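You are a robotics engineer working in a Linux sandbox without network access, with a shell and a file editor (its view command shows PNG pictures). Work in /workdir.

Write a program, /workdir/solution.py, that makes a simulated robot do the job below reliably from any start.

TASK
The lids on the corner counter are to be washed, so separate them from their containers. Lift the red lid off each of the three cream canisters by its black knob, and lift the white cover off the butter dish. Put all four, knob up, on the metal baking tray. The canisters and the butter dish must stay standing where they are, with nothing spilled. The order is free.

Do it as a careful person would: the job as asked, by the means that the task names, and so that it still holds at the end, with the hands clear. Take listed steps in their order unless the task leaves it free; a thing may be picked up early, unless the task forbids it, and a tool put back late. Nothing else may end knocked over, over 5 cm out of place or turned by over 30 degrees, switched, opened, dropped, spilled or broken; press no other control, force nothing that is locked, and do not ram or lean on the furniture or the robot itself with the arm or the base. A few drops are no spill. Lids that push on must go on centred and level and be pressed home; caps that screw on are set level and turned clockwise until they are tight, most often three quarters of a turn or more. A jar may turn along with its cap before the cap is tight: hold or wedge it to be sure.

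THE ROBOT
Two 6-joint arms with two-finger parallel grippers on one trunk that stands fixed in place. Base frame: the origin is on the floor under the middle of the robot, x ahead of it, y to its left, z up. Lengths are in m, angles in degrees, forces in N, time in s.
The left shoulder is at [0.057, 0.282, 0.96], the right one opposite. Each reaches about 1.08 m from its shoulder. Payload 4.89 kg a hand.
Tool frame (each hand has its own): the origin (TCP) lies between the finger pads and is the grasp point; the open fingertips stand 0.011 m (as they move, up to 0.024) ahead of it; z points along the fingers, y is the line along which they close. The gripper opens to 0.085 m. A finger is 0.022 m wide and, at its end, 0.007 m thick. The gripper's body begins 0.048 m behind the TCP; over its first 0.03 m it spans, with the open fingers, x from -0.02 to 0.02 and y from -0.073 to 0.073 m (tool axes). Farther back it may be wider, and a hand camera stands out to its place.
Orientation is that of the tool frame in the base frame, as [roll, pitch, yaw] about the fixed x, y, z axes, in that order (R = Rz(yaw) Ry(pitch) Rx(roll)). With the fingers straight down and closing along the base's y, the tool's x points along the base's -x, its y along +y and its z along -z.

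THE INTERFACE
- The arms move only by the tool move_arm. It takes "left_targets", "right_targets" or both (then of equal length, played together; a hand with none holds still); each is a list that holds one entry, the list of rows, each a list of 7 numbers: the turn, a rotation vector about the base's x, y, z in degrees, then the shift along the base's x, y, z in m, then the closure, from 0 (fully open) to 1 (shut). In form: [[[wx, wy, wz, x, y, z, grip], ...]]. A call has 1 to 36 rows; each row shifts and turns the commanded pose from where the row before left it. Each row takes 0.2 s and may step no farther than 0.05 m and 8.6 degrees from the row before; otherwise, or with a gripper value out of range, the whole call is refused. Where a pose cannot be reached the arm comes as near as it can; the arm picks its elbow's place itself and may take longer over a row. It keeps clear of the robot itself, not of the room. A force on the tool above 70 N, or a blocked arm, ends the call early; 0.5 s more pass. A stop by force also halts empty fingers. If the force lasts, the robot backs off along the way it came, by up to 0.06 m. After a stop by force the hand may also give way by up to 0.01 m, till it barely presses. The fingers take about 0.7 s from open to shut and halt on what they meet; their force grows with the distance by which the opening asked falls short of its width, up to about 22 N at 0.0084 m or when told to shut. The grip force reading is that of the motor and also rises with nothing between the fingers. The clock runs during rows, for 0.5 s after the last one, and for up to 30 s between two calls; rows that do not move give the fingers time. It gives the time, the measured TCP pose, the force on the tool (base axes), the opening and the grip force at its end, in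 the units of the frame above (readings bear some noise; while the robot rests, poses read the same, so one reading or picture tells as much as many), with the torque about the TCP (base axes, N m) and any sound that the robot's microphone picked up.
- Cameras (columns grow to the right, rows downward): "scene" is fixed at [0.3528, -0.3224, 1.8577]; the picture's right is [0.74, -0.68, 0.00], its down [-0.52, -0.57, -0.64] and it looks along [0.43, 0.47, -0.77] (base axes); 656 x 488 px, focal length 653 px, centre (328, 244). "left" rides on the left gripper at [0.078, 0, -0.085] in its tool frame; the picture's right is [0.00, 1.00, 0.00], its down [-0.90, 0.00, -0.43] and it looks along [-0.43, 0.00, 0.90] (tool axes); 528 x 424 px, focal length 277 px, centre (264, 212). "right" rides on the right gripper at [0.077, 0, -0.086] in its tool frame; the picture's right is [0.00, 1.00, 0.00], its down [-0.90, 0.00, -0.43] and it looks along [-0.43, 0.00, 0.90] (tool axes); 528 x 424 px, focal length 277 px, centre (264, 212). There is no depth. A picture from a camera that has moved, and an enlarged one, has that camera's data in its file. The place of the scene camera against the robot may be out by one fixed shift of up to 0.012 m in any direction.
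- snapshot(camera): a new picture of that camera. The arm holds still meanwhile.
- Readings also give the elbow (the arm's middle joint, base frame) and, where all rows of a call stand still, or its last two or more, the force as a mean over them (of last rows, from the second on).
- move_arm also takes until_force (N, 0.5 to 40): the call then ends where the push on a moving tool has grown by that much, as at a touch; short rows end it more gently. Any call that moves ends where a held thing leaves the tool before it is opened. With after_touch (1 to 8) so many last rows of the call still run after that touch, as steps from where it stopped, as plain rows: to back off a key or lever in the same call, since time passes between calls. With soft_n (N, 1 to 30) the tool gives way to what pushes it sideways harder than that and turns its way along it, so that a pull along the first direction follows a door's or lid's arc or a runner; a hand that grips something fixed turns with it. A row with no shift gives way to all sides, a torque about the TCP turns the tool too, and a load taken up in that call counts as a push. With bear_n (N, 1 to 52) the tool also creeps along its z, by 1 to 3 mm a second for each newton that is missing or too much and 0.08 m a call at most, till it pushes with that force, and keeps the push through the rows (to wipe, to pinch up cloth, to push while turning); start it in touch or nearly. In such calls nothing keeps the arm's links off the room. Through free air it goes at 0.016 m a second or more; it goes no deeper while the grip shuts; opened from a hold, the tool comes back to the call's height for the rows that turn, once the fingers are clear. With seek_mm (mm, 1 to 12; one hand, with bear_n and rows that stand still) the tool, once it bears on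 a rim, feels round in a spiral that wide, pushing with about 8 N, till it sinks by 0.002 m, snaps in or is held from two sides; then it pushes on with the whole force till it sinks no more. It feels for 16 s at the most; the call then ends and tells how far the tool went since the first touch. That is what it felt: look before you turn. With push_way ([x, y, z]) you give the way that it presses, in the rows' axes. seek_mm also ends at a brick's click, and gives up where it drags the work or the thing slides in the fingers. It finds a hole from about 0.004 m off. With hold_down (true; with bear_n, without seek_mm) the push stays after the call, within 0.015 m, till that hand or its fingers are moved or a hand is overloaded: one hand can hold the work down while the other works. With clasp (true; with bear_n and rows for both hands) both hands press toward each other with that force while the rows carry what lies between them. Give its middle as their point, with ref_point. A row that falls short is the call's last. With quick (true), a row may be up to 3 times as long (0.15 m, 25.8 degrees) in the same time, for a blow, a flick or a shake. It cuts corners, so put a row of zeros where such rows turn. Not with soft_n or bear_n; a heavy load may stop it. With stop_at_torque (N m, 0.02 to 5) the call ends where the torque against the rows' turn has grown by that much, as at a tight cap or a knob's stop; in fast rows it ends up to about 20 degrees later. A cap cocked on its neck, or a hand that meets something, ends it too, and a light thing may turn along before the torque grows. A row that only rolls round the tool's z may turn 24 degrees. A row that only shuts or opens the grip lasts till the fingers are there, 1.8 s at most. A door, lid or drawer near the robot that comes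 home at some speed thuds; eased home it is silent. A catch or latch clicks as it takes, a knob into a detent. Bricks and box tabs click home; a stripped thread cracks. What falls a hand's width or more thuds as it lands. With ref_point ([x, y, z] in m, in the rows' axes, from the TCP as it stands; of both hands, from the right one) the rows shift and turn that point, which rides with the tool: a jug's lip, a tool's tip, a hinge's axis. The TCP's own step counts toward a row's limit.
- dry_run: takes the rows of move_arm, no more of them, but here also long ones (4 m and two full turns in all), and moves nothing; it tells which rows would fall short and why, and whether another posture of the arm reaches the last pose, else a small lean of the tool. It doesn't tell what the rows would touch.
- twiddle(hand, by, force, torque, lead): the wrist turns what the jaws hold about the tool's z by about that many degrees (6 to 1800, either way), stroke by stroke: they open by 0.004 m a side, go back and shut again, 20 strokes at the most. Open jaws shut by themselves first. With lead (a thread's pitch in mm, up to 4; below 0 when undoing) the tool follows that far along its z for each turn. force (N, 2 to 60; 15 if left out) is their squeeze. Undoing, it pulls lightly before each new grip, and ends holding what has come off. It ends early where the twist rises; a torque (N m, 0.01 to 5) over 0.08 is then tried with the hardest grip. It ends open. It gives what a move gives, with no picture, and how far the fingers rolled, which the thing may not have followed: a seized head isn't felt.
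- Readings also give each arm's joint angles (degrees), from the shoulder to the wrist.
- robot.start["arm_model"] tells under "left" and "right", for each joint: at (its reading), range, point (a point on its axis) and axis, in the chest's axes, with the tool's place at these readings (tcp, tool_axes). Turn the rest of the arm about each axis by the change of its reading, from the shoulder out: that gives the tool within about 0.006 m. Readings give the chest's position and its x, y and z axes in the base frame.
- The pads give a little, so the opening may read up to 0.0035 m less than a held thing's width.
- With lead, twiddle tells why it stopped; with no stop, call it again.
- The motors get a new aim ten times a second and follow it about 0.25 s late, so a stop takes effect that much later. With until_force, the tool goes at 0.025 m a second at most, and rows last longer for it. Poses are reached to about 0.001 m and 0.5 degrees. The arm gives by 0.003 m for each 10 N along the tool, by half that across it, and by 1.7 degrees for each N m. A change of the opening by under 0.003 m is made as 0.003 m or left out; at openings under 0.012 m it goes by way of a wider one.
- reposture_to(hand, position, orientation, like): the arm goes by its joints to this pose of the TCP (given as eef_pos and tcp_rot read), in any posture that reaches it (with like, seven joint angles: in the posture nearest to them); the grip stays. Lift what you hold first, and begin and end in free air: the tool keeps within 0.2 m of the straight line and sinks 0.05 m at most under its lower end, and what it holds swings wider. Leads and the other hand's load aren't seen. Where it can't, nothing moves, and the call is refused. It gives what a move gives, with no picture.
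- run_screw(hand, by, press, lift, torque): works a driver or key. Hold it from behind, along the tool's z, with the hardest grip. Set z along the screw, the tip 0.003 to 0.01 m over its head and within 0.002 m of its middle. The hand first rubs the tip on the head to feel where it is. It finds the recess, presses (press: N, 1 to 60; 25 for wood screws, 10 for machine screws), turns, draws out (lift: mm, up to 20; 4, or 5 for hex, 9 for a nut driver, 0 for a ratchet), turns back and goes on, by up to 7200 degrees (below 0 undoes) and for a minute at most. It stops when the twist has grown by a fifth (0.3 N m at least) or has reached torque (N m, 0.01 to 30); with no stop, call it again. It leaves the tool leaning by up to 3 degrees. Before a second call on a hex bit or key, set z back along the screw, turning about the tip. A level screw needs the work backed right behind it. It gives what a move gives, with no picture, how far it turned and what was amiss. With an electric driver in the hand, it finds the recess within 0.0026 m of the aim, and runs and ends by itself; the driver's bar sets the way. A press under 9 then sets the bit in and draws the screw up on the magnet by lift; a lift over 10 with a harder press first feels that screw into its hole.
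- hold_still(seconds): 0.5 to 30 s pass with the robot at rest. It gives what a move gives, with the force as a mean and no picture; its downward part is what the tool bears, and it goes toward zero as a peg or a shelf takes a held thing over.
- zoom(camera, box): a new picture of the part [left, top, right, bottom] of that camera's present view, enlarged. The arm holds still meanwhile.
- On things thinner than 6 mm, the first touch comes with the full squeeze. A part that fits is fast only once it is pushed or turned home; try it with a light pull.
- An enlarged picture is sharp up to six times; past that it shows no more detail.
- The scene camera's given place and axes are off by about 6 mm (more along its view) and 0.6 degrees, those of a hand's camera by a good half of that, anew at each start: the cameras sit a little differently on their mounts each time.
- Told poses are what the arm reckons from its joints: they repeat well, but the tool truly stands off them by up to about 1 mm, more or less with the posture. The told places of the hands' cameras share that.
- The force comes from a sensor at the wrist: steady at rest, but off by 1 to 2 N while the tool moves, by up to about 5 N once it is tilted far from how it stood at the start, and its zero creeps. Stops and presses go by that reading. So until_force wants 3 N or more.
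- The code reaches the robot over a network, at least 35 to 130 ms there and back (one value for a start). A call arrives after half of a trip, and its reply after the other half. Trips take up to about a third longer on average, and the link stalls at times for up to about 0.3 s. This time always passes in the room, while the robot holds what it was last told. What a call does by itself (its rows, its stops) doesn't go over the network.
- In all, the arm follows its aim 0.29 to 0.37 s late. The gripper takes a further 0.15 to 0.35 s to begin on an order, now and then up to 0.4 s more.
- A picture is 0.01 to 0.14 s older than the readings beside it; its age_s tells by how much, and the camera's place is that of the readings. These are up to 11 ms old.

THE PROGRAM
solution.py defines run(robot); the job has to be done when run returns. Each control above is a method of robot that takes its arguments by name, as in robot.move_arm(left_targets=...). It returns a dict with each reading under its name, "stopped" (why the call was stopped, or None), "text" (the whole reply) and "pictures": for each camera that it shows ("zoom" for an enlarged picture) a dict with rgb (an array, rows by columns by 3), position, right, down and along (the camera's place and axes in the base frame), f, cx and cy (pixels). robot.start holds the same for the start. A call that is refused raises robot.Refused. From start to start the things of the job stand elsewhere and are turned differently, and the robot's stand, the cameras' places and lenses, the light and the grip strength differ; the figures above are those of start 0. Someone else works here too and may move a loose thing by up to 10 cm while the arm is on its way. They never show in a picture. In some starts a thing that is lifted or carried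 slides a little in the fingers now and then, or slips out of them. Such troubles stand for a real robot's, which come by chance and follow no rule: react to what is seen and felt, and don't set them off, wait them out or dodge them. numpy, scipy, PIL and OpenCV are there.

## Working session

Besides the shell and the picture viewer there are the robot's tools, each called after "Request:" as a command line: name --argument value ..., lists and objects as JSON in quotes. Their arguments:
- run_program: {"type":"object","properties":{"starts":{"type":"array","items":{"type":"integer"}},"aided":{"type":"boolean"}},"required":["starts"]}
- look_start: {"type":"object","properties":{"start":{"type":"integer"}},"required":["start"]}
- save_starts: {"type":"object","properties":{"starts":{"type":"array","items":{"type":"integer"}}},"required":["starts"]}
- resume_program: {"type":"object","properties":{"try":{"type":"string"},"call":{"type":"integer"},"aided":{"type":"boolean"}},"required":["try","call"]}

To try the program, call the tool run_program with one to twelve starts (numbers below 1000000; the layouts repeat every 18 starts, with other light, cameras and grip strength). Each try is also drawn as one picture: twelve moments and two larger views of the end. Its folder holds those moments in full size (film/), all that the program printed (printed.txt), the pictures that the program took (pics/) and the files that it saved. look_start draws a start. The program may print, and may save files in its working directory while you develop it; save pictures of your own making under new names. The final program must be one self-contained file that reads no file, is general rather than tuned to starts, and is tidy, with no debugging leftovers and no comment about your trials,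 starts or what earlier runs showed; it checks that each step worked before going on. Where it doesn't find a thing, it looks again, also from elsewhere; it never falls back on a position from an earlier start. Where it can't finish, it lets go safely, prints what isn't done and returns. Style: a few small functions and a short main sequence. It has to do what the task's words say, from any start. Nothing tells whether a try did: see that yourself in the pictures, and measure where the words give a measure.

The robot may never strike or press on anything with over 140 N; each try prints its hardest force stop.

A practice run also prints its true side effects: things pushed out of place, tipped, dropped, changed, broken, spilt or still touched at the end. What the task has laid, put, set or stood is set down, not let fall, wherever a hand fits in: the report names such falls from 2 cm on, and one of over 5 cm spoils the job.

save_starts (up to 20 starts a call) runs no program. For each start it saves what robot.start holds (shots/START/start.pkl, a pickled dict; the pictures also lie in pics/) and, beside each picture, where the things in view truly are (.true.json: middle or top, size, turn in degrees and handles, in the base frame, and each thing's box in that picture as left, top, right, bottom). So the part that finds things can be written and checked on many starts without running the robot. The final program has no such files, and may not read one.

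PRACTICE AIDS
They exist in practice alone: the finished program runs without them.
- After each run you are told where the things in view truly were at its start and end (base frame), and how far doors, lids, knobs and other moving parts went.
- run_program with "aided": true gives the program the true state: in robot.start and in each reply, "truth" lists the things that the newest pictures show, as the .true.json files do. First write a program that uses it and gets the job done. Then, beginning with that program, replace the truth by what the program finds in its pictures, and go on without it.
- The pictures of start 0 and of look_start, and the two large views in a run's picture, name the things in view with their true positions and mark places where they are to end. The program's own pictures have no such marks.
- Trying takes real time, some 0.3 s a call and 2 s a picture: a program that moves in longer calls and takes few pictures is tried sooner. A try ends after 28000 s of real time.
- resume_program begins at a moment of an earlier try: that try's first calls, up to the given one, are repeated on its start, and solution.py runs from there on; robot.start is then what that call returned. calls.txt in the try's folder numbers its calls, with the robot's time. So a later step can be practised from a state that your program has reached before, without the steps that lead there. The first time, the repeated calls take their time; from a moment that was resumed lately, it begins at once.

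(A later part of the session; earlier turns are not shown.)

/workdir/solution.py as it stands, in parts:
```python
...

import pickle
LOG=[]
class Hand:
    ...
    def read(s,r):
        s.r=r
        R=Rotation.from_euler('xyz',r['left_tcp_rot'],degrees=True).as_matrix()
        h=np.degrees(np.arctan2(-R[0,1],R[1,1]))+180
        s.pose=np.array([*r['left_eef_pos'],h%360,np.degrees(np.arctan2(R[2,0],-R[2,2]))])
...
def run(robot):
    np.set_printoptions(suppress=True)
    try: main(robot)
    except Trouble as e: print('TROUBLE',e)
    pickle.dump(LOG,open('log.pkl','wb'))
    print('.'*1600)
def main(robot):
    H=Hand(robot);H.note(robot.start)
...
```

Request:
run_program --starts '[2,3,4,5,6,7]' --aided true

```text
start 2: the program ran to its end; ended at 89 s after 54 calls; force stops 0; side effects: none; picture: runs/007_start2/film.png
truly, at the start (base frame, m): corn lid middle [0.68, 0.5, 1.056], turned 90.0 degrees; baking tray middle [0.675, 0.22, 0.919], turned -90.0 degrees; butter dish lid middle [0.941, -0.1, 0.954], turned -86.0 degrees; coffee lid middle [0.63, -0.05, 1.046], turned 90.0 degrees; popcorn lid middle [0.7, -0.18, 1.026], turned 90.0 degrees; corn canister middle [0.68, 0.5, 0.975], turned -90.0 degrees; desk lamp middle [0.925, 0.255, 1.091], turned -90.0 degrees; left fridge door middle [0.413, -0.504, 1.27], turned to 0.0 degrees (shut 0.0, open 110.0); desk lamp switch middle [0.865, 0.21, 0.948], turned to -0.0 degrees (shut 0.0, open 50.0); coffee canister middle [0.63, -0.05, 0.97], turned -90.0 degrees
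truly, at the end (base frame, m): corn lid middle [0.722, 0.325, 0.936], turned 91.0 degrees; baking tray middle [0.675, 0.22, 0.919], turned -90.0 degrees; butter dish lid middle [0.732, 0.146, 0.951], turned -89.0 degrees; coffee lid middle [0.623, 0.113, 0.936], turned 104.0 degrees; popcorn lid middle [0.621, 0.239, 0.936], turned 90.0 degrees; left fridge door middle [0.413, -0.504, 1.27], turned to 0.0 degrees (shut 0.0, open 110.0); coffee canister middle [0.63, -0.05, 0.97], turned -90.0 degrees
truly, parts that move: left fridge door turns from 0 (shut) to 110 (open) degrees: 0 at the start, 0 to 0 on the way, 0 at the end; desk lamp switch turns from 0 (shut) to 50 (open) degrees: -0 at the start, -0 to -0 on the way, -0 at the end; corner right drawer slides from 0 (shut) to 345 (open) mm: 0 at the start, 0 to 0 on the way, 0 at the end; corner left drawer slides from 0 (shut) to 345 (open) mm: 0 at the start, 0 to 0 on the way, 0 at the end
     20.   ] err=[ 0.0013  0.0007  0.0002  0.066  -0.1   ] F=[0.7, 0.6, -1.8] w=0.0268 stop=None []
  t=82.2 aim=[  0.72    0.323   0.949 105.     20.   ] err=[ 0.0012  0.0007  0.0131  0.0319 -0.0999] F=[0.5, 0.5, 0.1] w=0.0268 stop=stopped in row 13 (left hand): the force on the tool changed []
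  t=83.5 aim=[  0.722   0.324   0.962 105.032  19.9  ] err=[ 0.      0.     -0.0001  0.      0.    ] F=[0.4, 0.5, -0.4] w=0.0552 stop=None []
  t=85.1 aim=[  0.729   0.298   1.037 105.032  19.9  ] err=[-0.0003 -0.0007 -0.      0.      0.    ] F=[0.8, 0.7, -0.6] w=0.0552 stop=None []
  now {'name': 'corn lid', 'centre': [0.722, 0.325, 0.936], 'size': [0.114, 0.114, 0.044], 'yaw': 91.0, 'tilt': 0, 'foot_top_z': [0.914, 0.958], 'handles': [[0.722, 0.325, 0.952]]}
  t=88.8 aim=[  0.53   0.17   1.36 180.     0.  ] err=[ 0.     -0.0001 -0.0004  0.1002 -0.1   ] F=[0.2, 0.3, -0.4] w=0.0852 stop=None []
................................................................................................................................................................................................................................................................................................................................................................................................................................................................................................................................................................................................................................................................................................................................................................................................................................................................................................................................................................................................................................................................................................................................................................................................................................................................................................................................................................................................................................................................................................................................................................................................................................................................

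start 3: the program ran to its end; ended at 87 s after 54 calls; force stops 0; side effects: none; picture: runs/007_start3/film.png
truly, at the start (base frame, m): corn lid middle [0.68, 0.45, 1.056], turned 90.0 degrees; baking tray middle [0.675, 0.17, 0.919], turned -90.0 degrees; butter dish lid middle [0.941, -0.15, 0.954], turned -86.0 degrees; coffee lid middle [0.63, -0.1, 1.046], turned 90.0 degrees; popcorn lid middle [0.7, -0.23, 1.026], turned 90.0 degrees; coffee canister middle [0.63, -0.1, 0.97], turned -90.0 degrees; left fridge door middle [0.413, -0.554, 1.27], turned to 0.0 degrees (shut 0.0, open 110.0); popcorn canister middle [0.7, -0.23, 0.96], turned -90.0 degrees
truly, at the end (base frame, m): corn lid middle [0.721, 0.275, 0.936], turned 95.0 degrees; baking tray middle [0.675, 0.17, 0.919], turned -90.0 degrees; butter dish lid middle [0.734, 0.095, 0.951], turned -90.0 degrees; coffee lid middle [0.622, 0.062, 0.936], turned 106.0 degrees; popcorn lid middle [0.62, 0.19, 0.936], turned 90.0 degrees; coffee canister middle [0.63, -0.1, 0.97], turned -90.0 degrees; left fridge door middle [0.413, -0.554, 1.27], turned to 0.0 degrees (shut 0.0, open 110.0); popcorn canister middle [0.7, -0.23, 0.96], turned -90.0 degrees
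truly, parts that move: left fridge door turns from 0 (shut) to 110 (open) degrees: 0 at the start, 0 to 0 on the way, 0 at the end; corner right drawer slides from 0 (shut) to 345 (open) mm: 0 at the start, 0 to 0 on the way, 0 at the end; corner left drawer slides from 0 (shut) to 345 (open) mm: 0 at the start, 0 to 0 on the way, 0 at the end; desk lamp switch turns from 0 (shut) to 50 (open) degrees: -0 at the start, -0 to -0 on the way, -0 at the end
.     25.   ] err=[-0.0002 -0.0006 -0.0002 -0.0303  0.1005] F=[-0.1, -0.1, 0.5] w=0.0266 stop=None []
  t=79.6 aim=[  0.721   0.272   0.949 105.     25.   ] err=[-0.0003 -0.0001  0.0132 -0.031   0.0005] F=[-0.2, -0.6, 1.2] w=0.0266 stop=stopped in row 13 (left hand): the force on the tool changed []
  t=81.1 aim=[  0.72    0.272   0.962 104.969  25.001] err=[0.0001 0.     0.0001 0.     0.    ] F=[0.0, -0.4, 1.3] w=0.0554 stop=None []
  t=82.8 aim=[  0.729   0.24    1.035 104.969  25.001] err=[ 0.0002 -0.0005  0.0008  0.      0.    ] F=[0.3, -0.2, 1.1] w=0.0554 stop=None []
  now {'name': 'corn lid', 'centre': [0.721, 0.275, 0.936], 'size': [0.114, 0.114, 0.044], 'yaw': 95.0, 'tilt': 0, 'foot_top_z': [0.914, 0.958], 'handles': [[0.721, 0.275, 0.952]]}
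  t=86.3 aim=[  0.53   0.12   1.36 180.     0.  ] err=[ 0.0002  0.      0.0003 -0.1002 -0.1   ] F=[-0.2, 0.0, -0.5] w=0.0853 stop=None []
................................................................................................................................................................................................................................................................................................................................................................................................................................................................................................................................................................................................................................................................................................................................................................................................................................................................................................................................................................................................................................................................................................................................................................................................................................................................................................................................................................................................................................................................................................................................................................................................................................................................

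start 4: the program ran to its end; ended at 85 s after 54 calls; force stops 0; side effects: none; picture: runs/007_start4/film.png
truly, at the start (base frame, m): corn lid middle [0.68, 0.5, 1.056], turned 90.0 degrees; baking tray middle [0.675, 0.22, 0.919], turned -90.0 degrees; butter dish lid middle [0.941, -0.1, 0.954], turned -86.0 degrees; coffee lid middle [0.63, -0.05, 1.046], turned 90.0 degrees; popcorn lid middle [0.7, -0.18, 1.026], turned 90.0 degrees; left fridge door middle [0.413, -0.504, 1.27], turned to 0.0 degrees (shut 0.0, open 110.0); corn canister middle [0.68, 0.5, 0.975], turned -90.0 degrees; coffee canister middle [0.63, -0.05, 0.97], turned -90.0 degrees
truly, at the end (base frame, m): corn lid middle [0.72, 0.325, 0.936], turned 90.0 degrees; baking tray middle [0.675, 0.22, 0.919], turned -90.0 degrees; butter dish lid middle [0.732, 0.146, 0.951], turned -90.0 degrees; coffee lid middle [0.623, 0.112, 0.936], turned 105.0 degrees; popcorn lid middle [0.62, 0.241, 0.936], turned 89.0 degrees; left fridge door middle [0.413, -0.504, 1.27], turned to 0.0 degrees (shut 0.0, open 110.0); coffee canister middle [0.63, -0.05, 0.97], turned -90.0 degrees
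truly, parts that move: left fridge door turns from 0 (shut) to 110 (open) degrees: 0 at the start, 0 to 0 on the way, 0 at the end; corner right drawer slides from 0 (shut) to 345 (open) mm: 0 at the start, 0 to 0 on the way, 0 at the end; corner left drawer slides from 0 (shut) to 345 (open) mm: 0 at the start, 0 to 0 on the way, 0 at the end; desk lamp switch turns from 0 (shut) to 50 (open) degrees: -0 at the start, -0 to -0 on the way, -0 at the end
    20.   ] err=[ 0.0005  0.0001 -0.0002  0.1282  0.1007] F=[-1.6, 1.0, -0.8] w=0.0273 stop=None []
  t=78.3 aim=[  0.72    0.323   0.949 105.     20.   ] err=[ 0.0002 -0.0001  0.0115  0.0282  0.1007] F=[-1.8, 0.8, 0.6] w=0.0273 stop=stopped in row 13 (left hand): the force on the tool changed []
  t=79.8 aim=[  0.721   0.323   0.96  105.028  20.101] err=[ 0.      0.     -0.0001  0.1     0.    ] F=[-1.9, 1.1, 0.5] w=0.0556 stop=None []
  t=81.5 aim=[  0.728   0.297   1.035 105.028  20.101] err=[-0.0004 -0.0003 -0.0004  0.0656  0.0003] F=[-1.9, 0.8, 0.0] w=0.0556 stop=None []
  now {'name': 'corn lid', 'centre': [0.72, 0.325, 0.936], 'size': [0.114, 0.114, 0.044], 'yaw': 90.0, 'tilt': 0, 'foot_top_z': [0.914, 0.958], 'handles': [[0.72, 0.325, 0.952]]}
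  t=85.2 aim=[  0.53   0.17   1.36 180.     0.  ] err=[ 0.0001  0.0005 -0.0007  0.1     0.    ] F=[0.0, -0.1, -0.2] w=0.0853 stop=None []
................................................................................................................................................................................................................................................................................................................................................................................................................................................................................................................................................................................................................................................................................................................................................................................................................................................................................................................................................................................................................................................................................................................................................................................................................................................................................................................................................................................................................................................................................................................................................................................................................................................................

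start 5: the program ran to its end; ended at 86 s after 54 calls; force stops 0; side effects: none; picture: runs/007_start5/film.png
truly, at the start (base frame, m): corn lid middle [0.68, 0.45, 1.056], turned 90.0 degrees; baking tray middle [0.675, 0.17, 0.919], turned -90.0 degrees; butter dish lid middle [0.941, -0.15, 0.954], turned -86.0 degrees; coffee lid middle [0.63, -0.1, 1.046], turned 90.0 degrees; popcorn lid middle [0.7, -0.23, 1.026], turned 90.0 degrees; left fridge door middle [0.413, -0.554, 1.27], turned to 0.0 degrees (shut 0.0, open 110.0); coffee canister middle [0.63, -0.1, 0.97], turned -90.0 degrees; corn canister middle [0.68, 0.45, 0.975], turned -90.0 degrees
truly, at the end (base frame, m): corn lid middle [0.72, 0.274, 0.936], turned 95.0 degrees; baking tray middle [0.675, 0.17, 0.919], turned -90.0 degrees; butter dish lid middle [0.735, 0.095, 0.951], turned -90.0 degrees; coffee lid middle [0.622, 0.061, 0.936], turned 90.0 degrees; popcorn lid middle [0.62, 0.189, 0.936], turned 90.0 degrees; left fridge door middle [0.413, -0.554, 1.27], turned to 0.0 degrees (shut 0.0, open 110.0); coffee canister middle [0.63, -0.1, 0.97], turned -90.0 degrees
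truly, parts that move: left fridge door turns from 0 (shut) to 110 (open) degrees: 0 at the start, 0 to 0 on the way, 0 at the end; corner right drawer slides from 0 (shut) to 345 (open) mm: 0 at the start, 0 to 0 on the way, 0 at the end; corner left drawer slides from 0 (shut) to 345 (open) mm: 0 at the start, 0 to 0 on the way, 0 at the end; desk lamp switch turns from 0 (shut) to 50 (open) degrees: -0 at the start, -0 to -0 on the way, -0 at the end
     25.   ] err=[-0.0011  0.      0.0006 -0.2263 -0.0997] F=[0.2, 0.3, -1.5] w=0.0269 stop=None []
  t=79.4 aim=[  0.721   0.272   0.949 105.     25.   ] err=[-0.0012  0.0013  0.0129 -0.2263 -0.0997] F=[0.4, 0.6, -1.4] w=0.0269 stop=stopped in row 12 (left hand): the force on the tool changed []
  t=80.7 aim=[  0.72    0.274   0.962 104.774  24.9  ] err=[-0.0001  0.      0.0002  0.      0.    ] F=[0.4, 0.2, -0.5] w=0.0558 stop=None []
  t=82.4 aim=[  0.728   0.241   1.034 104.774  24.9  ] err=[ 0.     -0.0009  0.0001  0.      0.    ] F=[0.2, 0.8, -0.5] w=0.0558 stop=None []
  now {'name': 'corn lid', 'centre': [0.72, 0.274, 0.936], 'size': [0.114, 0.114, 0.044], 'yaw': 95.0, 'tilt': 0, 'foot_top_z': [0.914, 0.958], 'handles': [[0.72, 0.274, 0.952]]}
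  t=85.8 aim=[  0.53   0.12   1.36 180.     0.  ] err=[-0.0008 -0.0003  0.0006  0.001  -0.3   ] F=[-0.1, 0.8, -0.6] w=0.0853 stop=None []
................................................................................................................................................................................................................................................................................................................................................................................................................................................................................................................................................................................................................................................................................................................................................................................................................................................................................................................................................................................................................................................................................................................................................................................................................................................................................................................................................................................................................................................................................................................................................................................................................................................................

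start 6: the program ran to its end; ended at 88 s after 54 calls; force stops 0; side effects: none; picture: runs/007_start6/film.png
truly, at the start (base frame, m): corn lid middle [0.68, 0.5, 1.056], turned 90.0 degrees; baking tray middle [0.675, 0.22, 0.919], turned -90.0 degrees; butter dish lid middle [0.941, -0.1, 0.954], turned -86.0 degrees; coffee lid middle [0.63, -0.05, 1.046], turned 90.0 degrees; popcorn lid middle [0.7, -0.18, 1.026], turned 90.0 degrees; coffee canister middle [0.63, -0.05, 0.97], turned -90.0 degrees; left fridge door middle [0.413, -0.504, 1.27], turned to 0.0 degrees (shut 0.0, open 110.0); popcorn canister middle [0.7, -0.18, 0.96], turned -90.0 degrees
truly, at the end (base frame, m): corn lid middle [0.721, 0.325, 0.936], turned 90.0 degrees; baking tray middle [0.675, 0.22, 0.919], turned -90.0 degrees; butter dish lid middle [0.733, 0.144, 0.951], turned -90.0 degrees; coffee lid middle [0.623, 0.111, 0.936], turned 105.0 degrees; popcorn lid middle [0.62, 0.239, 0.936], turned 90.0 degrees; coffee canister middle [0.63, -0.05, 0.97], turned -90.0 degrees; left fridge door middle [0.413, -0.504, 1.27], turned to 0.0 degrees (shut 0.0, open 110.0); popcorn canister middle [0.7, -0.18, 0.96], turned -90.0 degrees
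truly, parts that move: left fridge door turns from 0 (shut) to 110 (open) degrees: 0 at the start, 0 to 0 on the way, 0 at the end; corner right drawer slides from 0 (shut) to 345 (open) mm: 0 at the start, 0 to 0 on the way, 0 at the end; desk lamp switch turns from 0 (shut) to 50 (open) degrees: -0 at the start, -0 to -0 on the way, -0 at the end; corner left drawer slides from 0 (shut) to 345 (open) mm: 0 at the start, 0 to 0 on the way, 0 at the end
2    0.323   0.992 105.     20.   ] err=[-0.0001  0.0005 -0.0002 -0.0694  0.3001] F=[-0.9, 0.5, -0.5] w=0.0272 stop=None []
  t=81.3 aim=[  0.72    0.323   0.949 105.     20.   ] err=[ 0.0003  0.0005  0.0111 -0.1041  0.3003] F=[-1.3, 0.6, 1.4] w=0.0272 stop=stopped in row 13 (left hand): the force on the tool changed []
  t=82.8 aim=[  0.721   0.324   0.96  104.896  20.3  ] err=[0. 0. 0. 0. 0.] F=[-0.9, 0.9, 0.9] w=0.0556 stop=None []
  t=84.5 aim=[  0.728   0.297   1.035 104.896  20.3  ] err=[-0.0006 -0.0004  0.0004  0.      0.    ] F=[0.0, 1.1, 0.6] w=0.0556 stop=None []
  now {'name': 'corn lid', 'centre': [0.721, 0.325, 0.936], 'size': [0.114, 0.114, 0.044], 'yaw': 90.0, 'tilt': 0, 'foot_top_z': [0.914, 0.958], 'handles': [[0.721, 0.325, 0.952]]}
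  t=88.2 aim=[  0.53   0.17   1.36 180.     0.  ] err=[ 0.0001 -0.0002  0.0002 -0.0995 -0.3   ] F=[0.7, -0.9, -0.1] w=0.0853 stop=None []
................................................................................................................................................................................................................................................................................................................................................................................................................................................................................................................................................................................................................................................................................................................................................................................................................................................................................................................................................................................................................................................................................................................................................................................................................................................................................................................................................................................................................................................................................................................................................................................................................................................................

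start 7: the program ran to its end; ended at 84 s after 54 calls; force stops 0; side effects: none; picture: runs/007_start7/film.png
truly, at the start (base frame, m): corn lid middle [0.68, 0.5, 1.056], turned 90.0 degrees; baking tray middle [0.675, 0.22, 0.919], turned -90.0 degrees; butter dish lid middle [0.941, -0.1, 0.954], turned -86.0 degrees; coffee lid middle [0.63, -0.05, 1.046], turned 90.0 degrees; popcorn lid middle [0.7, -0.18, 1.026], turned 90.0 degrees; coffee canister middle [0.63, -0.05, 0.97], turned -90.0 degrees; corn canister middle [0.68, 0.5, 0.975], turned -90.0 degrees; popcorn canister middle [0.7, -0.18, 0.96], turned -90.0 degrees; left fridge door middle [0.413, -0.504, 1.27], turned to 0.0 degrees (shut 0.0, open 110.0)
truly, at the end (base frame, m): corn lid middle [0.721, 0.324, 0.936], turned 90.0 degrees; baking tray middle [0.675, 0.22, 0.919], turned -90.0 degrees; butter dish lid middle [0.732, 0.144, 0.951], turned -90.0 degrees; coffee lid middle [0.623, 0.112, 0.936], turned 105.0 degrees; popcorn lid middle [0.621, 0.241, 0.936], turned 89.0 degrees; coffee canister middle [0.63, -0.05, 0.97], turned -90.0 degrees; popcorn canister middle [0.7, -0.18, 0.96], turned -90.0 degrees; left fridge door middle [0.413, -0.504, 1.27], turned to 0.0 degrees (shut 0.0, open 110.0)
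truly, parts that move: left fridge door turns from 0 (shut) to 110 (open) degrees: 0 at the start, 0 to 0 on the way, 0 at the end; corner right drawer slides from 0 (shut) to 345 (open) mm: 0 at the start, 0 to 0 on the way, 0 at the end; desk lamp switch turns from 0 (shut) to 50 (open) degrees: -0 at the start, -0 to -0 on the way, -0 at the end; corner left drawer slides from 0 (shut) to 345 (open) mm: 0 at the start, 0 to 0 on the way, 0 at the end
.72    0.323   0.992 105.     20.   ] err=[ 0.0002 -0.0002 -0.0012  0.2687  0.1001] F=[0.4, 0.4, 0.1] w=0.0272 stop=None []
  t=77.4 aim=[  0.72    0.323   0.949 105.     20.   ] err=[ 0.0004 -0.0003  0.0105  0.2344  0.1   ] F=[-0.5, 0.1, 2.2] w=0.0272 stop=stopped in row 13 (left hand): the force on the tool changed []
  t=78.9 aim=[  0.721   0.323   0.959 105.234  20.1  ] err=[0. 0. 0. 0. 0.] F=[-0.2, 0.3, 1.5] w=0.0556 stop=None []
  t=80.4 aim=[  0.728   0.296   1.034 105.234  20.1  ] err=[-0.      0.0002  0.0001  0.      0.    ] F=[-0.1, 0.0, 1.1] w=0.0556 stop=None []
  now {'name': 'corn lid', 'centre': [0.721, 0.324, 0.936], 'size': [0.114, 0.114, 0.044], 'yaw': 90.0, 'tilt': 0, 'foot_top_z': [0.914, 0.958], 'handles': [[0.721, 0.324, 0.952]]}
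  t=84.0 aim=[  0.53   0.17   1.36 180.     0.  ] err=[-0.0006  0.0001  0.0004 -0.2005 -0.3   ] F=[0.4, -0.4, 0.0] w=0.0851 stop=None []
................................................................................................................................................................................................................................................................................................................................................................................................................................................................................................................................................................................................................................................................................................................................................................................................................................................................................................................................................................................................................................................................................................................................................................................................................................................................................................................................................................................................................................................................................................................................................................................................................................................................
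```

```bash
cd /workdir; grep -h "MOVED\|LOST\|TROUBLE" runs/007_*/printed.txt; grep -h "grasp\|put " runs/007_start[23]/printed.txt; python3 - <<'E'
s=open('solution.py').read()
s=s.replace("\n    print('.'*1600)","").replace("import pickle\nLOG=[]","""import pickle,builtins
LOG=[]
def print(*a):
    with open('log.txt','a') as f: builtins.print(*a,file=f)
    if any(k in str(a[0]) for k in ('MOVED','LOST','TROUBLE')): builtins.print(*a)""")
open('solution.py','w').write(s)
E
cp solution.py dev/aided.py
```

```text
  grasp [  0.699  -0.178   1.05  300.     20.   ] 0.04
  put [  0.619   0.242   0.959 300.     20.   ] 0.067
  grasp [  0.933  -0.089   0.995 305.     60.   ] 0.033
  put [  0.726   0.157   0.992 301.     60.   ] 0.033
  grasp [  0.629  -0.048   1.07  300.     20.   ] 0.076
  put [  0.622   0.113   0.959 315.     20.   ] 0.046
  grasp [  0.68    0.498   1.08  105.     20.   ] 0.046
  put [  0.72    0.323   0.959 105.     20.   ] 0.054
  grasp [  0.699  -0.228   1.05  300.     20.   ] 0.04
  put [  0.619   0.192   0.959 300.     20.   ] 0.067
  grasp [  0.933  -0.139   0.995 305.     60.   ] 0.033
  put [  0.726   0.107   0.992 301.     60.   ] 0.034
  grasp [  0.629  -0.098   1.07  300.     20.   ] 0.076
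  put [  0.622   0.063   0.959 315.     20.   ] 0.048
  grasp [  0.68    0.447   1.08  100.     25.   ] 0.052
  put [  0.721   0.272   0.959 105.     25.   ] 0.049
```

Request:
run_program --starts '[8,9,10,11,12,13,14,15,16,17,18,26]' --aided true

```text
start 8: the program ran to its end; ended at 85 s after 54 calls; force stops 0; side effects: none; picture: runs/008_start8/film.png
truly, at the start (base frame, m): corn lid middle [0.68, 0.5, 1.056], turned 90.0 degrees; baking tray middle [0.675, 0.22, 0.919], turned -90.0 degrees; butter dish lid middle [0.941, -0.1, 0.954], turned -86.0 degrees; coffee lid middle [0.63, -0.05, 1.046], turned 90.0 degrees; popcorn lid middle [0.7, -0.18, 1.026], turned 90.0 degrees; coffee canister middle [0.63, -0.05, 0.97], turned -90.0 degrees; corn canister middle [0.68, 0.5, 0.975], turned -90.0 degrees; left fridge door middle [0.413, -0.504, 1.27], turned to 0.0 degrees (shut 0.0, open 110.0); desk lamp middle [0.925, 0.255, 1.091], turned -90.0 degrees; popcorn canister middle [0.7, -0.18, 0.96], turned -90.0 degrees; desk lamp switch middle [0.865, 0.21, 0.948], turned to -0.0 degrees (shut 0.0, open 50.0)
truly, at the end (base frame, m): corn lid middle [0.72, 0.325, 0.936], turned 90.0 degrees; baking tray middle [0.675, 0.22, 0.919], turned -90.0 degrees; butter dish lid middle [0.733, 0.145, 0.951], turned -90.0 degrees; coffee lid middle [0.624, 0.112, 0.936], turned 105.0 degrees; popcorn lid middle [0.62, 0.239, 0.936], turned 90.0 degrees; coffee canister middle [0.63, -0.05, 0.97], turned -90.0 degrees; left fridge door middle [0.413, -0.504, 1.27], turned to 0.0 degrees (shut 0.0, open 110.0); popcorn canister middle [0.7, -0.18, 0.96], turned -90.0 degrees
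truly, parts that move: left fridge door turns from 0 (shut) to 110 (open) degrees: 0 at the start, 0 to 0 on the way, 0 at the end; desk lamp switch turns from 0 (shut) to 50 (open) degrees: -0 at the start, -0 to -0 on the way, -0 at the end; corner right drawer slides from 0 (shut) to 345 (open) mm: 0 at the start, 0 to 0 on the way, 0 at the end; corner left drawer slides from 0 (shut) to 345 (open) mm: 0 at the start, 0 to 0 on the way, 0 at the end

start 9: the program ran to its end; ended at 85 s after 54 calls; force stops 0; side effects: none; picture: runs/008_start9/film.png
truly, at the start (base frame, m): corn lid middle [0.68, 0.5, 1.056], turned 90.0 degrees; baking tray middle [0.675, 0.22, 0.919], turned -90.0 degrees; butter dish lid middle [0.941, -0.1, 0.954], turned -86.0 degrees; coffee lid middle [0.63, -0.05, 1.046], turned 90.0 degrees; popcorn lid middle [0.7, -0.18, 1.026], turned 90.0 degrees; corn canister middle [0.68, 0.5, 0.975], turned -90.0 degrees; coffee canister middle [0.63, -0.05, 0.97], turned -90.0 degrees; left fridge door middle [0.413, -0.504, 1.27], turned to 0.0 degrees (shut 0.0, open 110.0)
truly, at the end (base frame, m): corn lid middle [0.72, 0.325, 0.936], turned 90.0 degrees; baking tray middle [0.675, 0.22, 0.919], turned -90.0 degrees; butter dish lid middle [0.733, 0.144, 0.951], turned -90.0 degrees; coffee lid middle [0.624, 0.112, 0.936], turned 105.0 degrees; popcorn lid middle [0.619, 0.24, 0.936], turned 95.0 degrees; coffee canister middle [0.63, -0.05, 0.97], turned -90.0 degrees; left fridge door middle [0.413, -0.504, 1.27], turned to 0.0 degrees (shut 0.0, open 110.0)
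truly, parts that move: left fridge door turns from 0 (shut) to 110 (open) degrees: 0 at the start, 0 to 0 on the way, 0 at the end; corner right drawer slides from 0 (shut) to 345 (open) mm: 0 at the start, 0 to 0 on the way, 0 at the end; corner left drawer slides from 0 (shut) to 345 (open) mm: 0 at the start, 0 to 0 on the way, 0 at the end; desk lamp switch turns from 0 (shut) to 50 (open) degrees: -0 at the start, -0 to -0 on the way, -0 at the end

start 10: the program ran to its end; ended at 89 s after 54 calls; force stops 0; side effects: none; picture: runs/008_start10/film.png
truly, at the start (base frame, m): corn lid middle [0.68, 0.5, 1.056], turned 90.0 degrees; baking tray middle [0.675, 0.22, 0.919], turned -90.0 degrees; butter dish lid middle [0.941, -0.1, 0.954], turned -86.0 degrees; coffee lid middle [0.63, -0.05, 1.046], turned 90.0 degrees; popcorn lid middle [0.7, -0.18, 1.026], turned 90.0 degrees; coffee canister middle [0.63, -0.05, 0.97], turned -90.0 degrees; corn canister middle [0.68, 0.5, 0.975], turned -90.0 degrees; popcorn canister middle [0.7, -0.18, 0.96], turned -90.0 degrees; left fridge door middle [0.413, -0.504, 1.27], turned to 0.0 degrees (shut 0.0, open 110.0)
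truly, at the end (base frame, m): corn lid middle [0.719, 0.325, 0.936], turned 90.0 degrees; baking tray middle [0.675, 0.22, 0.919], turned -90.0 degrees; butter dish lid middle [0.732, 0.145, 0.951], turned -90.0 degrees; coffee lid middle [0.623, 0.112, 0.936], turned 105.0 degrees; popcorn lid middle [0.62, 0.239, 0.936], turned 90.0 degrees; coffee canister middle [0.63, -0.05, 0.97], turned -90.0 degrees; popcorn canister middle [0.7, -0.18, 0.96], turned -90.0 degrees; left fridge door middle [0.413, -0.504, 1.27], turned to 0.0 degrees (shut 0.0, open 110.0)
truly, parts that move: left fridge door turns from 0 (shut) to 110 (open) degrees: 0 at the start, 0 to 0 on the way, 0 at the end; corner right drawer slides from 0 (shut) to 345 (open) mm: 0 at the start, 0 to 0 on the way, 0 at the end; corner left drawer slides from 0 (shut) to 345 (open) mm: 0 at the start, 0 to 0 on the way, 0 at the end; desk lamp switch turns from 0 (shut) to 50 (open) degrees: -0 at the start, -0 to -0 on the way, -0 at the end

start 11: the program ran to its end; ended at 85 s after 54 calls; force stops 0; side effects: none; picture: runs/008_start11/film.png
truly, at the start (base frame, m): corn lid middle [0.68, 0.5, 1.056], turned 90.0 degrees; baking tray middle [0.675, 0.22, 0.919], turned -90.0 degrees; butter dish lid middle [0.941, -0.1, 0.954], turned -86.0 degrees; coffee lid middle [0.63, -0.05, 1.046], turned 90.0 degrees; popcorn lid middle [0.7, -0.18, 1.026], turned 90.0 degrees; corn canister middle [0.68, 0.5, 0.975], turned -90.0 degrees; left fridge door middle [0.413, -0.504, 1.27], turned to 0.0 degrees (shut 0.0, open 110.0); coffee canister middle [0.63, -0.05, 0.97], turned -90.0 degrees; desk lamp middle [0.924, 0.255, 1.091], turned -90.0 degrees
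truly, at the end (base frame, m): corn lid middle [0.72, 0.325, 0.936], turned 90.0 degrees; baking tray middle [0.675, 0.22, 0.919], turned -90.0 degrees; butter dish lid middle [0.732, 0.144, 0.951], turned -90.0 degrees; coffee lid middle [0.623, 0.111, 0.936], turned 105.0 degrees; popcorn lid middle [0.618, 0.239, 0.936], turned 95.0 degrees; left fridge door middle [0.413, -0.504, 1.27], turned to 0.0 degrees (shut 0.0, open 110.0); coffee canister middle [0.63, -0.05, 0.97], turned -90.0 degrees
truly, parts that move: left fridge door turns from 0 (shut) to 110 (open) degrees: 0 at the start, 0 to 0 on the way, 0 at the end; corner right drawer slides from 0 (shut) to 345 (open) mm: 0 at the start, 0 to 0 on the way, 0 at the end; desk lamp switch turns from 0 (shut) to 50 (open) degrees: -0 at the start, -0 to -0 on the way, -0 at the end; corner left drawer slides from 0 (shut) to 345 (open) mm: 0 at the start, 0 to 0 on the way, 0 at the end

start 12: the program ran to its end; ended at 106 s after 69 calls; force stops 0; side effects: none; picture: runs/008_start12/film.png
truly, at the start (base frame, m): corn lid middle [0.68, 0.5, 1.056], turned 90.0 degrees; baking tray middle [0.675, 0.22, 0.919], turned -90.0 degrees; butter dish lid middle [0.941, -0.1, 0.954], turned -86.0 degrees; coffee lid middle [0.63, -0.05, 1.046], turned 90.0 degrees; popcorn lid middle [0.7, -0.18, 1.026], turned 90.0 degrees; left fridge door middle [0.413, -0.504, 1.27], turned to 0.0 degrees (shut 0.0, open 110.0)
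truly, at the end (base frame, m): corn lid middle [0.72, 0.326, 0.936], turned 91.0 degrees; baking tray middle [0.675, 0.22, 0.919], turned -90.0 degrees; butter dish lid middle [0.73, 0.148, 0.951], turned -91.0 degrees; coffee lid middle [0.623, 0.112, 0.936], turned 75.0 degrees; popcorn lid middle [0.62, 0.24, 0.936], turned 90.0 degrees; left fridge door middle [0.413, -0.504, 1.27], turned to 0.0 degrees (shut 0.0, open 110.0)
truly, parts that move: left fridge door turns from 0 (shut) to 110 (open) degrees: 0 at the start, 0 to 0 on the way, 0 at the end; corner right drawer slides from 0 (shut) to 345 (open) mm: 0 at the start, 0 to 0 on the way, 0 at the end; corner left drawer slides from 0 (shut) to 345 (open) mm: 0 at the start, 0 to 0 on the way, 0 at the end; desk lamp switch turns from 0 (shut) to 50 (open) degrees: -0 at the start, -0 to -0 on the way, -0 at the end
  LOST at [  0.828   0.035   1.025 303.22   60.001] foot 0.946 0.0

start 13: the program ran to its end; ended at 109 s after 69 calls; force stops 0; side effects: none; picture: runs/008_start13/film.png
truly, at the start (base frame, m): corn lid middle [0.68, 0.5, 1.056], turned 90.0 degrees; baking tray middle [0.675, 0.22, 0.919], turned -90.0 degrees; butter dish lid middle [0.941, -0.1, 0.954], turned -86.0 degrees; coffee lid middle [0.63, -0.05, 1.046], turned 90.0 degrees; popcorn lid middle [0.7, -0.18, 1.026], turned 90.0 degrees; coffee canister middle [0.63, -0.05, 0.97], turned -90.0 degrees; popcorn canister middle [0.7, -0.18, 0.96], turned -90.0 degrees; left fridge door middle [0.413, -0.504, 1.27], turned to 0.0 degrees (shut 0.0, open 110.0)
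truly, at the end (base frame, m): corn lid middle [0.721, 0.324, 0.936], turned 91.0 degrees; baking tray middle [0.675, 0.22, 0.919], turned -90.0 degrees; butter dish lid middle [0.735, 0.144, 0.951], turned -90.0 degrees; coffee lid middle [0.623, 0.111, 0.936], turned 85.0 degrees; popcorn lid middle [0.619, 0.239, 0.936], turned 95.0 degrees; coffee canister middle [0.63, -0.05, 0.97], turned -90.0 degrees; popcorn canister middle [0.7, -0.18, 0.96], turned -90.0 degrees; left fridge door middle [0.413, -0.504, 1.27], turned to 0.0 degrees (shut 0.0, open 110.0)
truly, parts that move: left fridge door turns from 0 (shut) to 110 (open) degrees: 0 at the start, 0 to 0 on the way, 0 at the end; corner right drawer slides from 0 (shut) to 345 (open) mm: 0 at the start, 0 to 0 on the way, 0 at the end; corner left drawer slides from 0 (shut) to 345 (open) mm: 0 at the start, 0 to 0 on the way, 0 at the end; desk lamp switch turns from 0 (shut) to 50 (open) degrees: -0 at the start, -0 to -0 on the way, -0 at the end
  LOST at [  0.743   0.125   1.025 306.307  60.202] foot 0.946 0.0

start 14: the program ran to its end; ended at 85 s after 54 calls; force stops 0; side effects: none; picture: runs/008_start14/film.png
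truly, at the start (base frame, m): corn lid middle [0.68, 0.5, 1.056], turned 90.0 degrees; baking tray middle [0.675, 0.22, 0.919], turned -90.0 degrees; butter dish lid middle [0.941, -0.1, 0.954], turned -86.0 degrees; coffee lid middle [0.63, -0.05, 1.046], turned 90.0 degrees; popcorn lid middle [0.7, -0.18, 1.026], turned 90.0 degrees; coffee canister middle [0.63, -0.05, 0.97], turned -90.0 degrees; corn canister middle [0.68, 0.5, 0.975], turned -90.0 degrees; popcorn canister middle [0.7, -0.18, 0.96], turned -90.0 degrees; left fridge door middle [0.413, -0.504, 1.27], turned to 0.0 degrees (shut 0.0, open 110.0)
truly, at the end (base frame, m): corn lid middle [0.72, 0.325, 0.936], turned 90.0 degrees; baking tray middle [0.675, 0.22, 0.919], turned -90.0 degrees; butter dish lid middle [0.731, 0.144, 0.951], turned -90.0 degrees; coffee lid middle [0.623, 0.111, 0.936], turned 105.0 degrees; popcorn lid middle [0.62, 0.24, 0.936], turned 95.0 degrees; coffee canister middle [0.63, -0.05, 0.97], turned -90.0 degrees; popcorn canister middle [0.7, -0.18, 0.96], turned -90.0 degrees; left fridge door middle [0.413, -0.504, 1.27], turned to 0.0 degrees (shut 0.0, open 110.0)
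truly, parts that move: left fridge door turns from 0 (shut) to 110 (open) degrees: 0 at the start, 0 to 0 on the way, 0 at the end; corner right drawer slides from 0 (shut) to 345 (open) mm: 0 at the start, 0 to 0 on the way, 0 at the end; desk lamp switch turns from 0 (shut) to 50 (open) degrees: -0 at the start, -0 to -0 on the way, -0 at the end; corner left drawer slides from 0 (shut) to 345 (open) mm: 0 at the start, 0 to 0 on the way, 0 at the end

start 15: the program ran to its end; ended at 88 s after 54 calls; force stops 0; side effects: none; picture: runs/008_start15/film.png
truly, at the start (base frame, m): corn lid middle [0.68, 0.5, 1.056], turned 90.0 degrees; baking tray middle [0.675, 0.22, 0.919], turned -90.0 degrees; butter dish lid middle [0.941, -0.1, 0.954], turned -86.0 degrees; coffee lid middle [0.63, -0.05, 1.046], turned 90.0 degrees; popcorn lid middle [0.7, -0.18, 1.026], turned 90.0 degrees; coffee canister middle [0.63, -0.05, 0.97], turned -90.0 degrees; popcorn canister middle [0.7, -0.18, 0.96], turned -90.0 degrees; left fridge door middle [0.413, -0.504, 1.27], turned to 0.0 degrees (shut 0.0, open 110.0)
truly, at the end (base frame, m): corn lid middle [0.721, 0.325, 0.936], turned 90.0 degrees; baking tray middle [0.675, 0.22, 0.919], turned -90.0 degrees; butter dish lid middle [0.733, 0.144, 0.951], turned -90.0 degrees; coffee lid middle [0.623, 0.112, 0.936], turned 105.0 degrees; popcorn lid middle [0.619, 0.239, 0.936], turned 95.0 degrees; coffee canister middle [0.63, -0.05, 0.97], turned -90.0 degrees; popcorn canister middle [0.7, -0.18, 0.96], turned -90.0 degrees; left fridge door middle [0.413, -0.504, 1.27], turned to 0.0 degrees (shut 0.0, open 110.0)
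truly, parts that move: left fridge door turns from 0 (shut) to 110 (open) degrees: 0 at the start, 0 to 0 on the way, 0 at the end; corner right drawer slides from 0 (shut) to 345 (open) mm: 0 at the start, 0 to 0 on the way, 0 at the end; corner left drawer slides from 0 (shut) to 345 (open) mm: 0 at the start, 0 to 0 on the way, 0 at the end; desk lamp switch turns from 0 (shut) to 50 (open) degrees: -0 at the start, -0 to -0 on the way, -0 at the end

start 16: the program ran to its end; ended at 84 s after 54 calls; force stops 0; side effects: none; picture: runs/008_start16/film.png
truly, at the start (base frame, m): corn lid middle [0.68, 0.5, 1.056], turned 90.0 degrees; baking tray middle [0.675, 0.22, 0.919], turned -90.0 degrees; butter dish lid middle [0.941, -0.1, 0.954], turned -86.0 degrees; coffee lid middle [0.63, -0.05, 1.046], turned 90.0 degrees; popcorn lid middle [0.7, -0.18, 1.026], turned 90.0 degrees; corn canister middle [0.68, 0.5, 0.975], turned -90.0 degrees; coffee canister middle [0.63, -0.05, 0.97], turned -90.0 degrees; desk lamp middle [0.925, 0.255, 1.091], turned -90.0 degrees; left fridge door middle [0.413, -0.504, 1.27], turned to 0.0 degrees (shut 0.0, open 110.0)
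truly, at the end (base frame, m): corn lid middle [0.719, 0.325, 0.936], turned 90.0 degrees; baking tray middle [0.675, 0.22, 0.919], turned -90.0 degrees; butter dish lid middle [0.733, 0.145, 0.951], turned -90.0 degrees; coffee lid middle [0.623, 0.113, 0.936], turned 122.0 degrees; popcorn lid middle [0.619, 0.24, 0.936], turned 95.0 degrees; coffee canister middle [0.63, -0.05, 0.97], turned -90.0 degrees; left fridge door middle [0.413, -0.504, 1.27], turned to 0.0 degrees (shut 0.0, open 110.0)
truly, parts that move: left fridge door turns from 0 (shut) to 110 (open) degrees: 0 at the start, 0 to 0 on the way, 0 at the end; corner right drawer slides from 0 (shut) to 345 (open) mm: 0 at the start, 0 to 0 on the way, 0 at the end; corner left drawer slides from 0 (shut) to 345 (open) mm: 0 at the start, 0 to 0 on the way, 0 at the end; desk lamp switch turns from 0 (shut) to 50 (open) degrees: -0 at the start, -0 to -0 on the way, -0 at the end

start 17: the program ran to its end; ended at 84 s after 54 calls; force stops 0; side effects: none; picture: runs/008_start17/film.png
truly, at the start (base frame, m): corn lid middle [0.68, 0.5, 1.056], turned 90.0 degrees; baking tray middle [0.675, 0.22, 0.919], turned -90.0 degrees; butter dish lid middle [0.941, -0.1, 0.954], turned -86.0 degrees; coffee lid middle [0.63, -0.05, 1.046], turned 90.0 degrees; popcorn lid middle [0.7, -0.18, 1.026], turned 90.0 degrees; corn canister middle [0.68, 0.5, 0.975], turned -90.0 degrees; coffee canister middle [0.63, -0.05, 0.97], turned -90.0 degrees; desk lamp middle [0.925, 0.255, 1.091], turned -90.0 degrees; old green bottle middle [0.901, 0.53, 0.985], turned -90.0 degrees; popcorn canister middle [0.7, -0.18, 0.96], turned -90.0 degrees; left fridge door middle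 [0.413, -0.504, 1.27], turned to 0.0 degrees (shut 0.0, open 110.0); corner left drawer middle [0.711, 0.409, 0.773], slid to 0.0 (shut 0.0, open 0.345)
truly, at the end (base frame, m): corn lid middle [0.72, 0.325, 0.936], turned 90.0 degrees; baking tray middle [0.675, 0.22, 0.919], turned -90.0 degrees; butter dish lid middle [0.733, 0.145, 0.951], turned -90.0 degrees; coffee lid middle [0.623, 0.112, 0.936], turned 105.0 degrees; popcorn lid middle [0.619, 0.24, 0.936], turned 95.0 degrees; coffee canister middle [0.63, -0.05, 0.97], turned -90.0 degrees; popcorn canister middle [0.7, -0.18, 0.96], turned -90.0 degrees; left fridge door middle [0.413, -0.504, 1.27], turned to 0.0 degrees (shut 0.0, open 110.0)
truly, parts that move: left fridge door turns from 0 (shut) to 110 (open) degrees: 0 at the start, 0 to 0 on the way, 0 at the end; corner left drawer slides from 0 (shut) to 345 (open) mm: 0 at the start, 0 to 0 on the way, 0 at the end; corner right drawer slides from 0 (shut) to 345 (open) mm: 0 at the start, 0 to 0 on the way, 0 at the end; desk lamp switch turns from 0 (shut) to 50 (open) degrees: -0 at the start, -0 to -0 on the way, -0 at the end

start 18: the program ran to its end; ended at 86 s after 54 calls; force stops 0; side effects: none; picture: runs/008_start18/film.png
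truly, at the start (base frame, m): corn lid middle [0.68, 0.5, 1.056], turned 90.0 degrees; baking tray middle [0.625, 0.231, 0.919], turned -91.0 degrees; butter dish lid middle [0.941, -0.1, 0.954], turned -86.0 degrees; coffee lid middle [0.63, -0.05, 1.046], turned 90.0 degrees; popcorn lid middle [0.7, -0.18, 1.026], turned 90.0 degrees; left fridge door middle [0.413, -0.504, 1.27], turned to 0.0 degrees (shut 0.0, open 110.0); corn canister middle [0.68, 0.5, 0.975], turned -90.0 degrees; coffee canister middle [0.63, -0.05, 0.97], turned -90.0 degrees
truly, at the end (base frame, m): corn lid middle [0.672, 0.335, 0.936], turned 90.0 degrees; baking tray middle [0.625, 0.231, 0.919], turned -91.0 degrees; butter dish lid middle [0.685, 0.158, 0.951], turned -90.0 degrees; coffee lid middle [0.571, 0.124, 0.936], turned 93.0 degrees; popcorn lid middle [0.571, 0.253, 0.936], turned 89.0 degrees; left fridge door middle [0.413, -0.504, 1.27], turned to 0.0 degrees (shut 0.0, open 110.0); coffee canister middle [0.63, -0.05, 0.97], turned -90.0 degrees
truly, parts that move: left fridge door turns from 0 (shut) to 110 (open) degrees: 0 at the start, 0 to 0 on the way, 0 at the end; corner right drawer slides from 0 (shut) to 345 (open) mm: 0 at the start, 0 to 0 on the way, 0 at the end; desk lamp switch turns from 0 (shut) to 50 (open) degrees: -0 at the start, -0 to -0 on the way, -0 at the end; corner left drawer slides from 0 (shut) to 345 (open) mm: 0 at the start, 0 to 0 on the way, 0 at the end

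start 26: the program ran to its end; ended at 89 s after 54 calls; force stops 0; side effects: none; picture: runs/008_start26/film.png
truly, at the start (base frame, m): corn lid middle [0.68, 0.5, 1.056], turned 90.0 degrees; baking tray middle [0.675, 0.22, 0.919], turned -90.0 degrees; butter dish lid middle [0.941, -0.1, 0.954], turned -86.0 degrees; coffee lid middle [0.63, -0.05, 1.046], turned 90.0 degrees; popcorn lid middle [0.7, -0.18, 1.026], turned 90.0 degrees; left fridge door middle [0.413, -0.504, 1.27], turned to 0.0 degrees (shut 0.0, open 110.0); coffee canister middle [0.63, -0.05, 0.97], turned -90.0 degrees
truly, at the end (base frame, m): corn lid middle [0.72, 0.325, 0.936], turned 90.0 degrees; baking tray middle [0.675, 0.22, 0.919], turned -90.0 degrees; butter dish lid middle [0.734, 0.145, 0.951], turned -90.0 degrees; coffee lid middle [0.623, 0.112, 0.936], turned 105.0 degrees; popcorn lid middle [0.62, 0.24, 0.936], turned 90.0 degrees; left fridge door middle [0.413, -0.504, 1.27], turned to 0.0 degrees (shut 0.0, open 110.0); coffee canister middle [0.63, -0.05, 0.97], turned -90.0 degrees
truly, parts that move: left fridge door turns from 0 (shut) to 110 (open) degrees: 0 at the start, 0 to 0 on the way, 0 at the end; corner right drawer slides from 0 (shut) to 345 (open) mm: 0 at the start, 0 to 0 on the way, 0 at the end; corner left drawer slides from 0 (shut) to 345 (open) mm: 0 at the start, 0 to 0 on the way, 0 at the end; desk lamp switch turns from 0 (shut) to 50 (open) degrees: -0 at the start, -0 to -0 on the way, -0 at the end
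```

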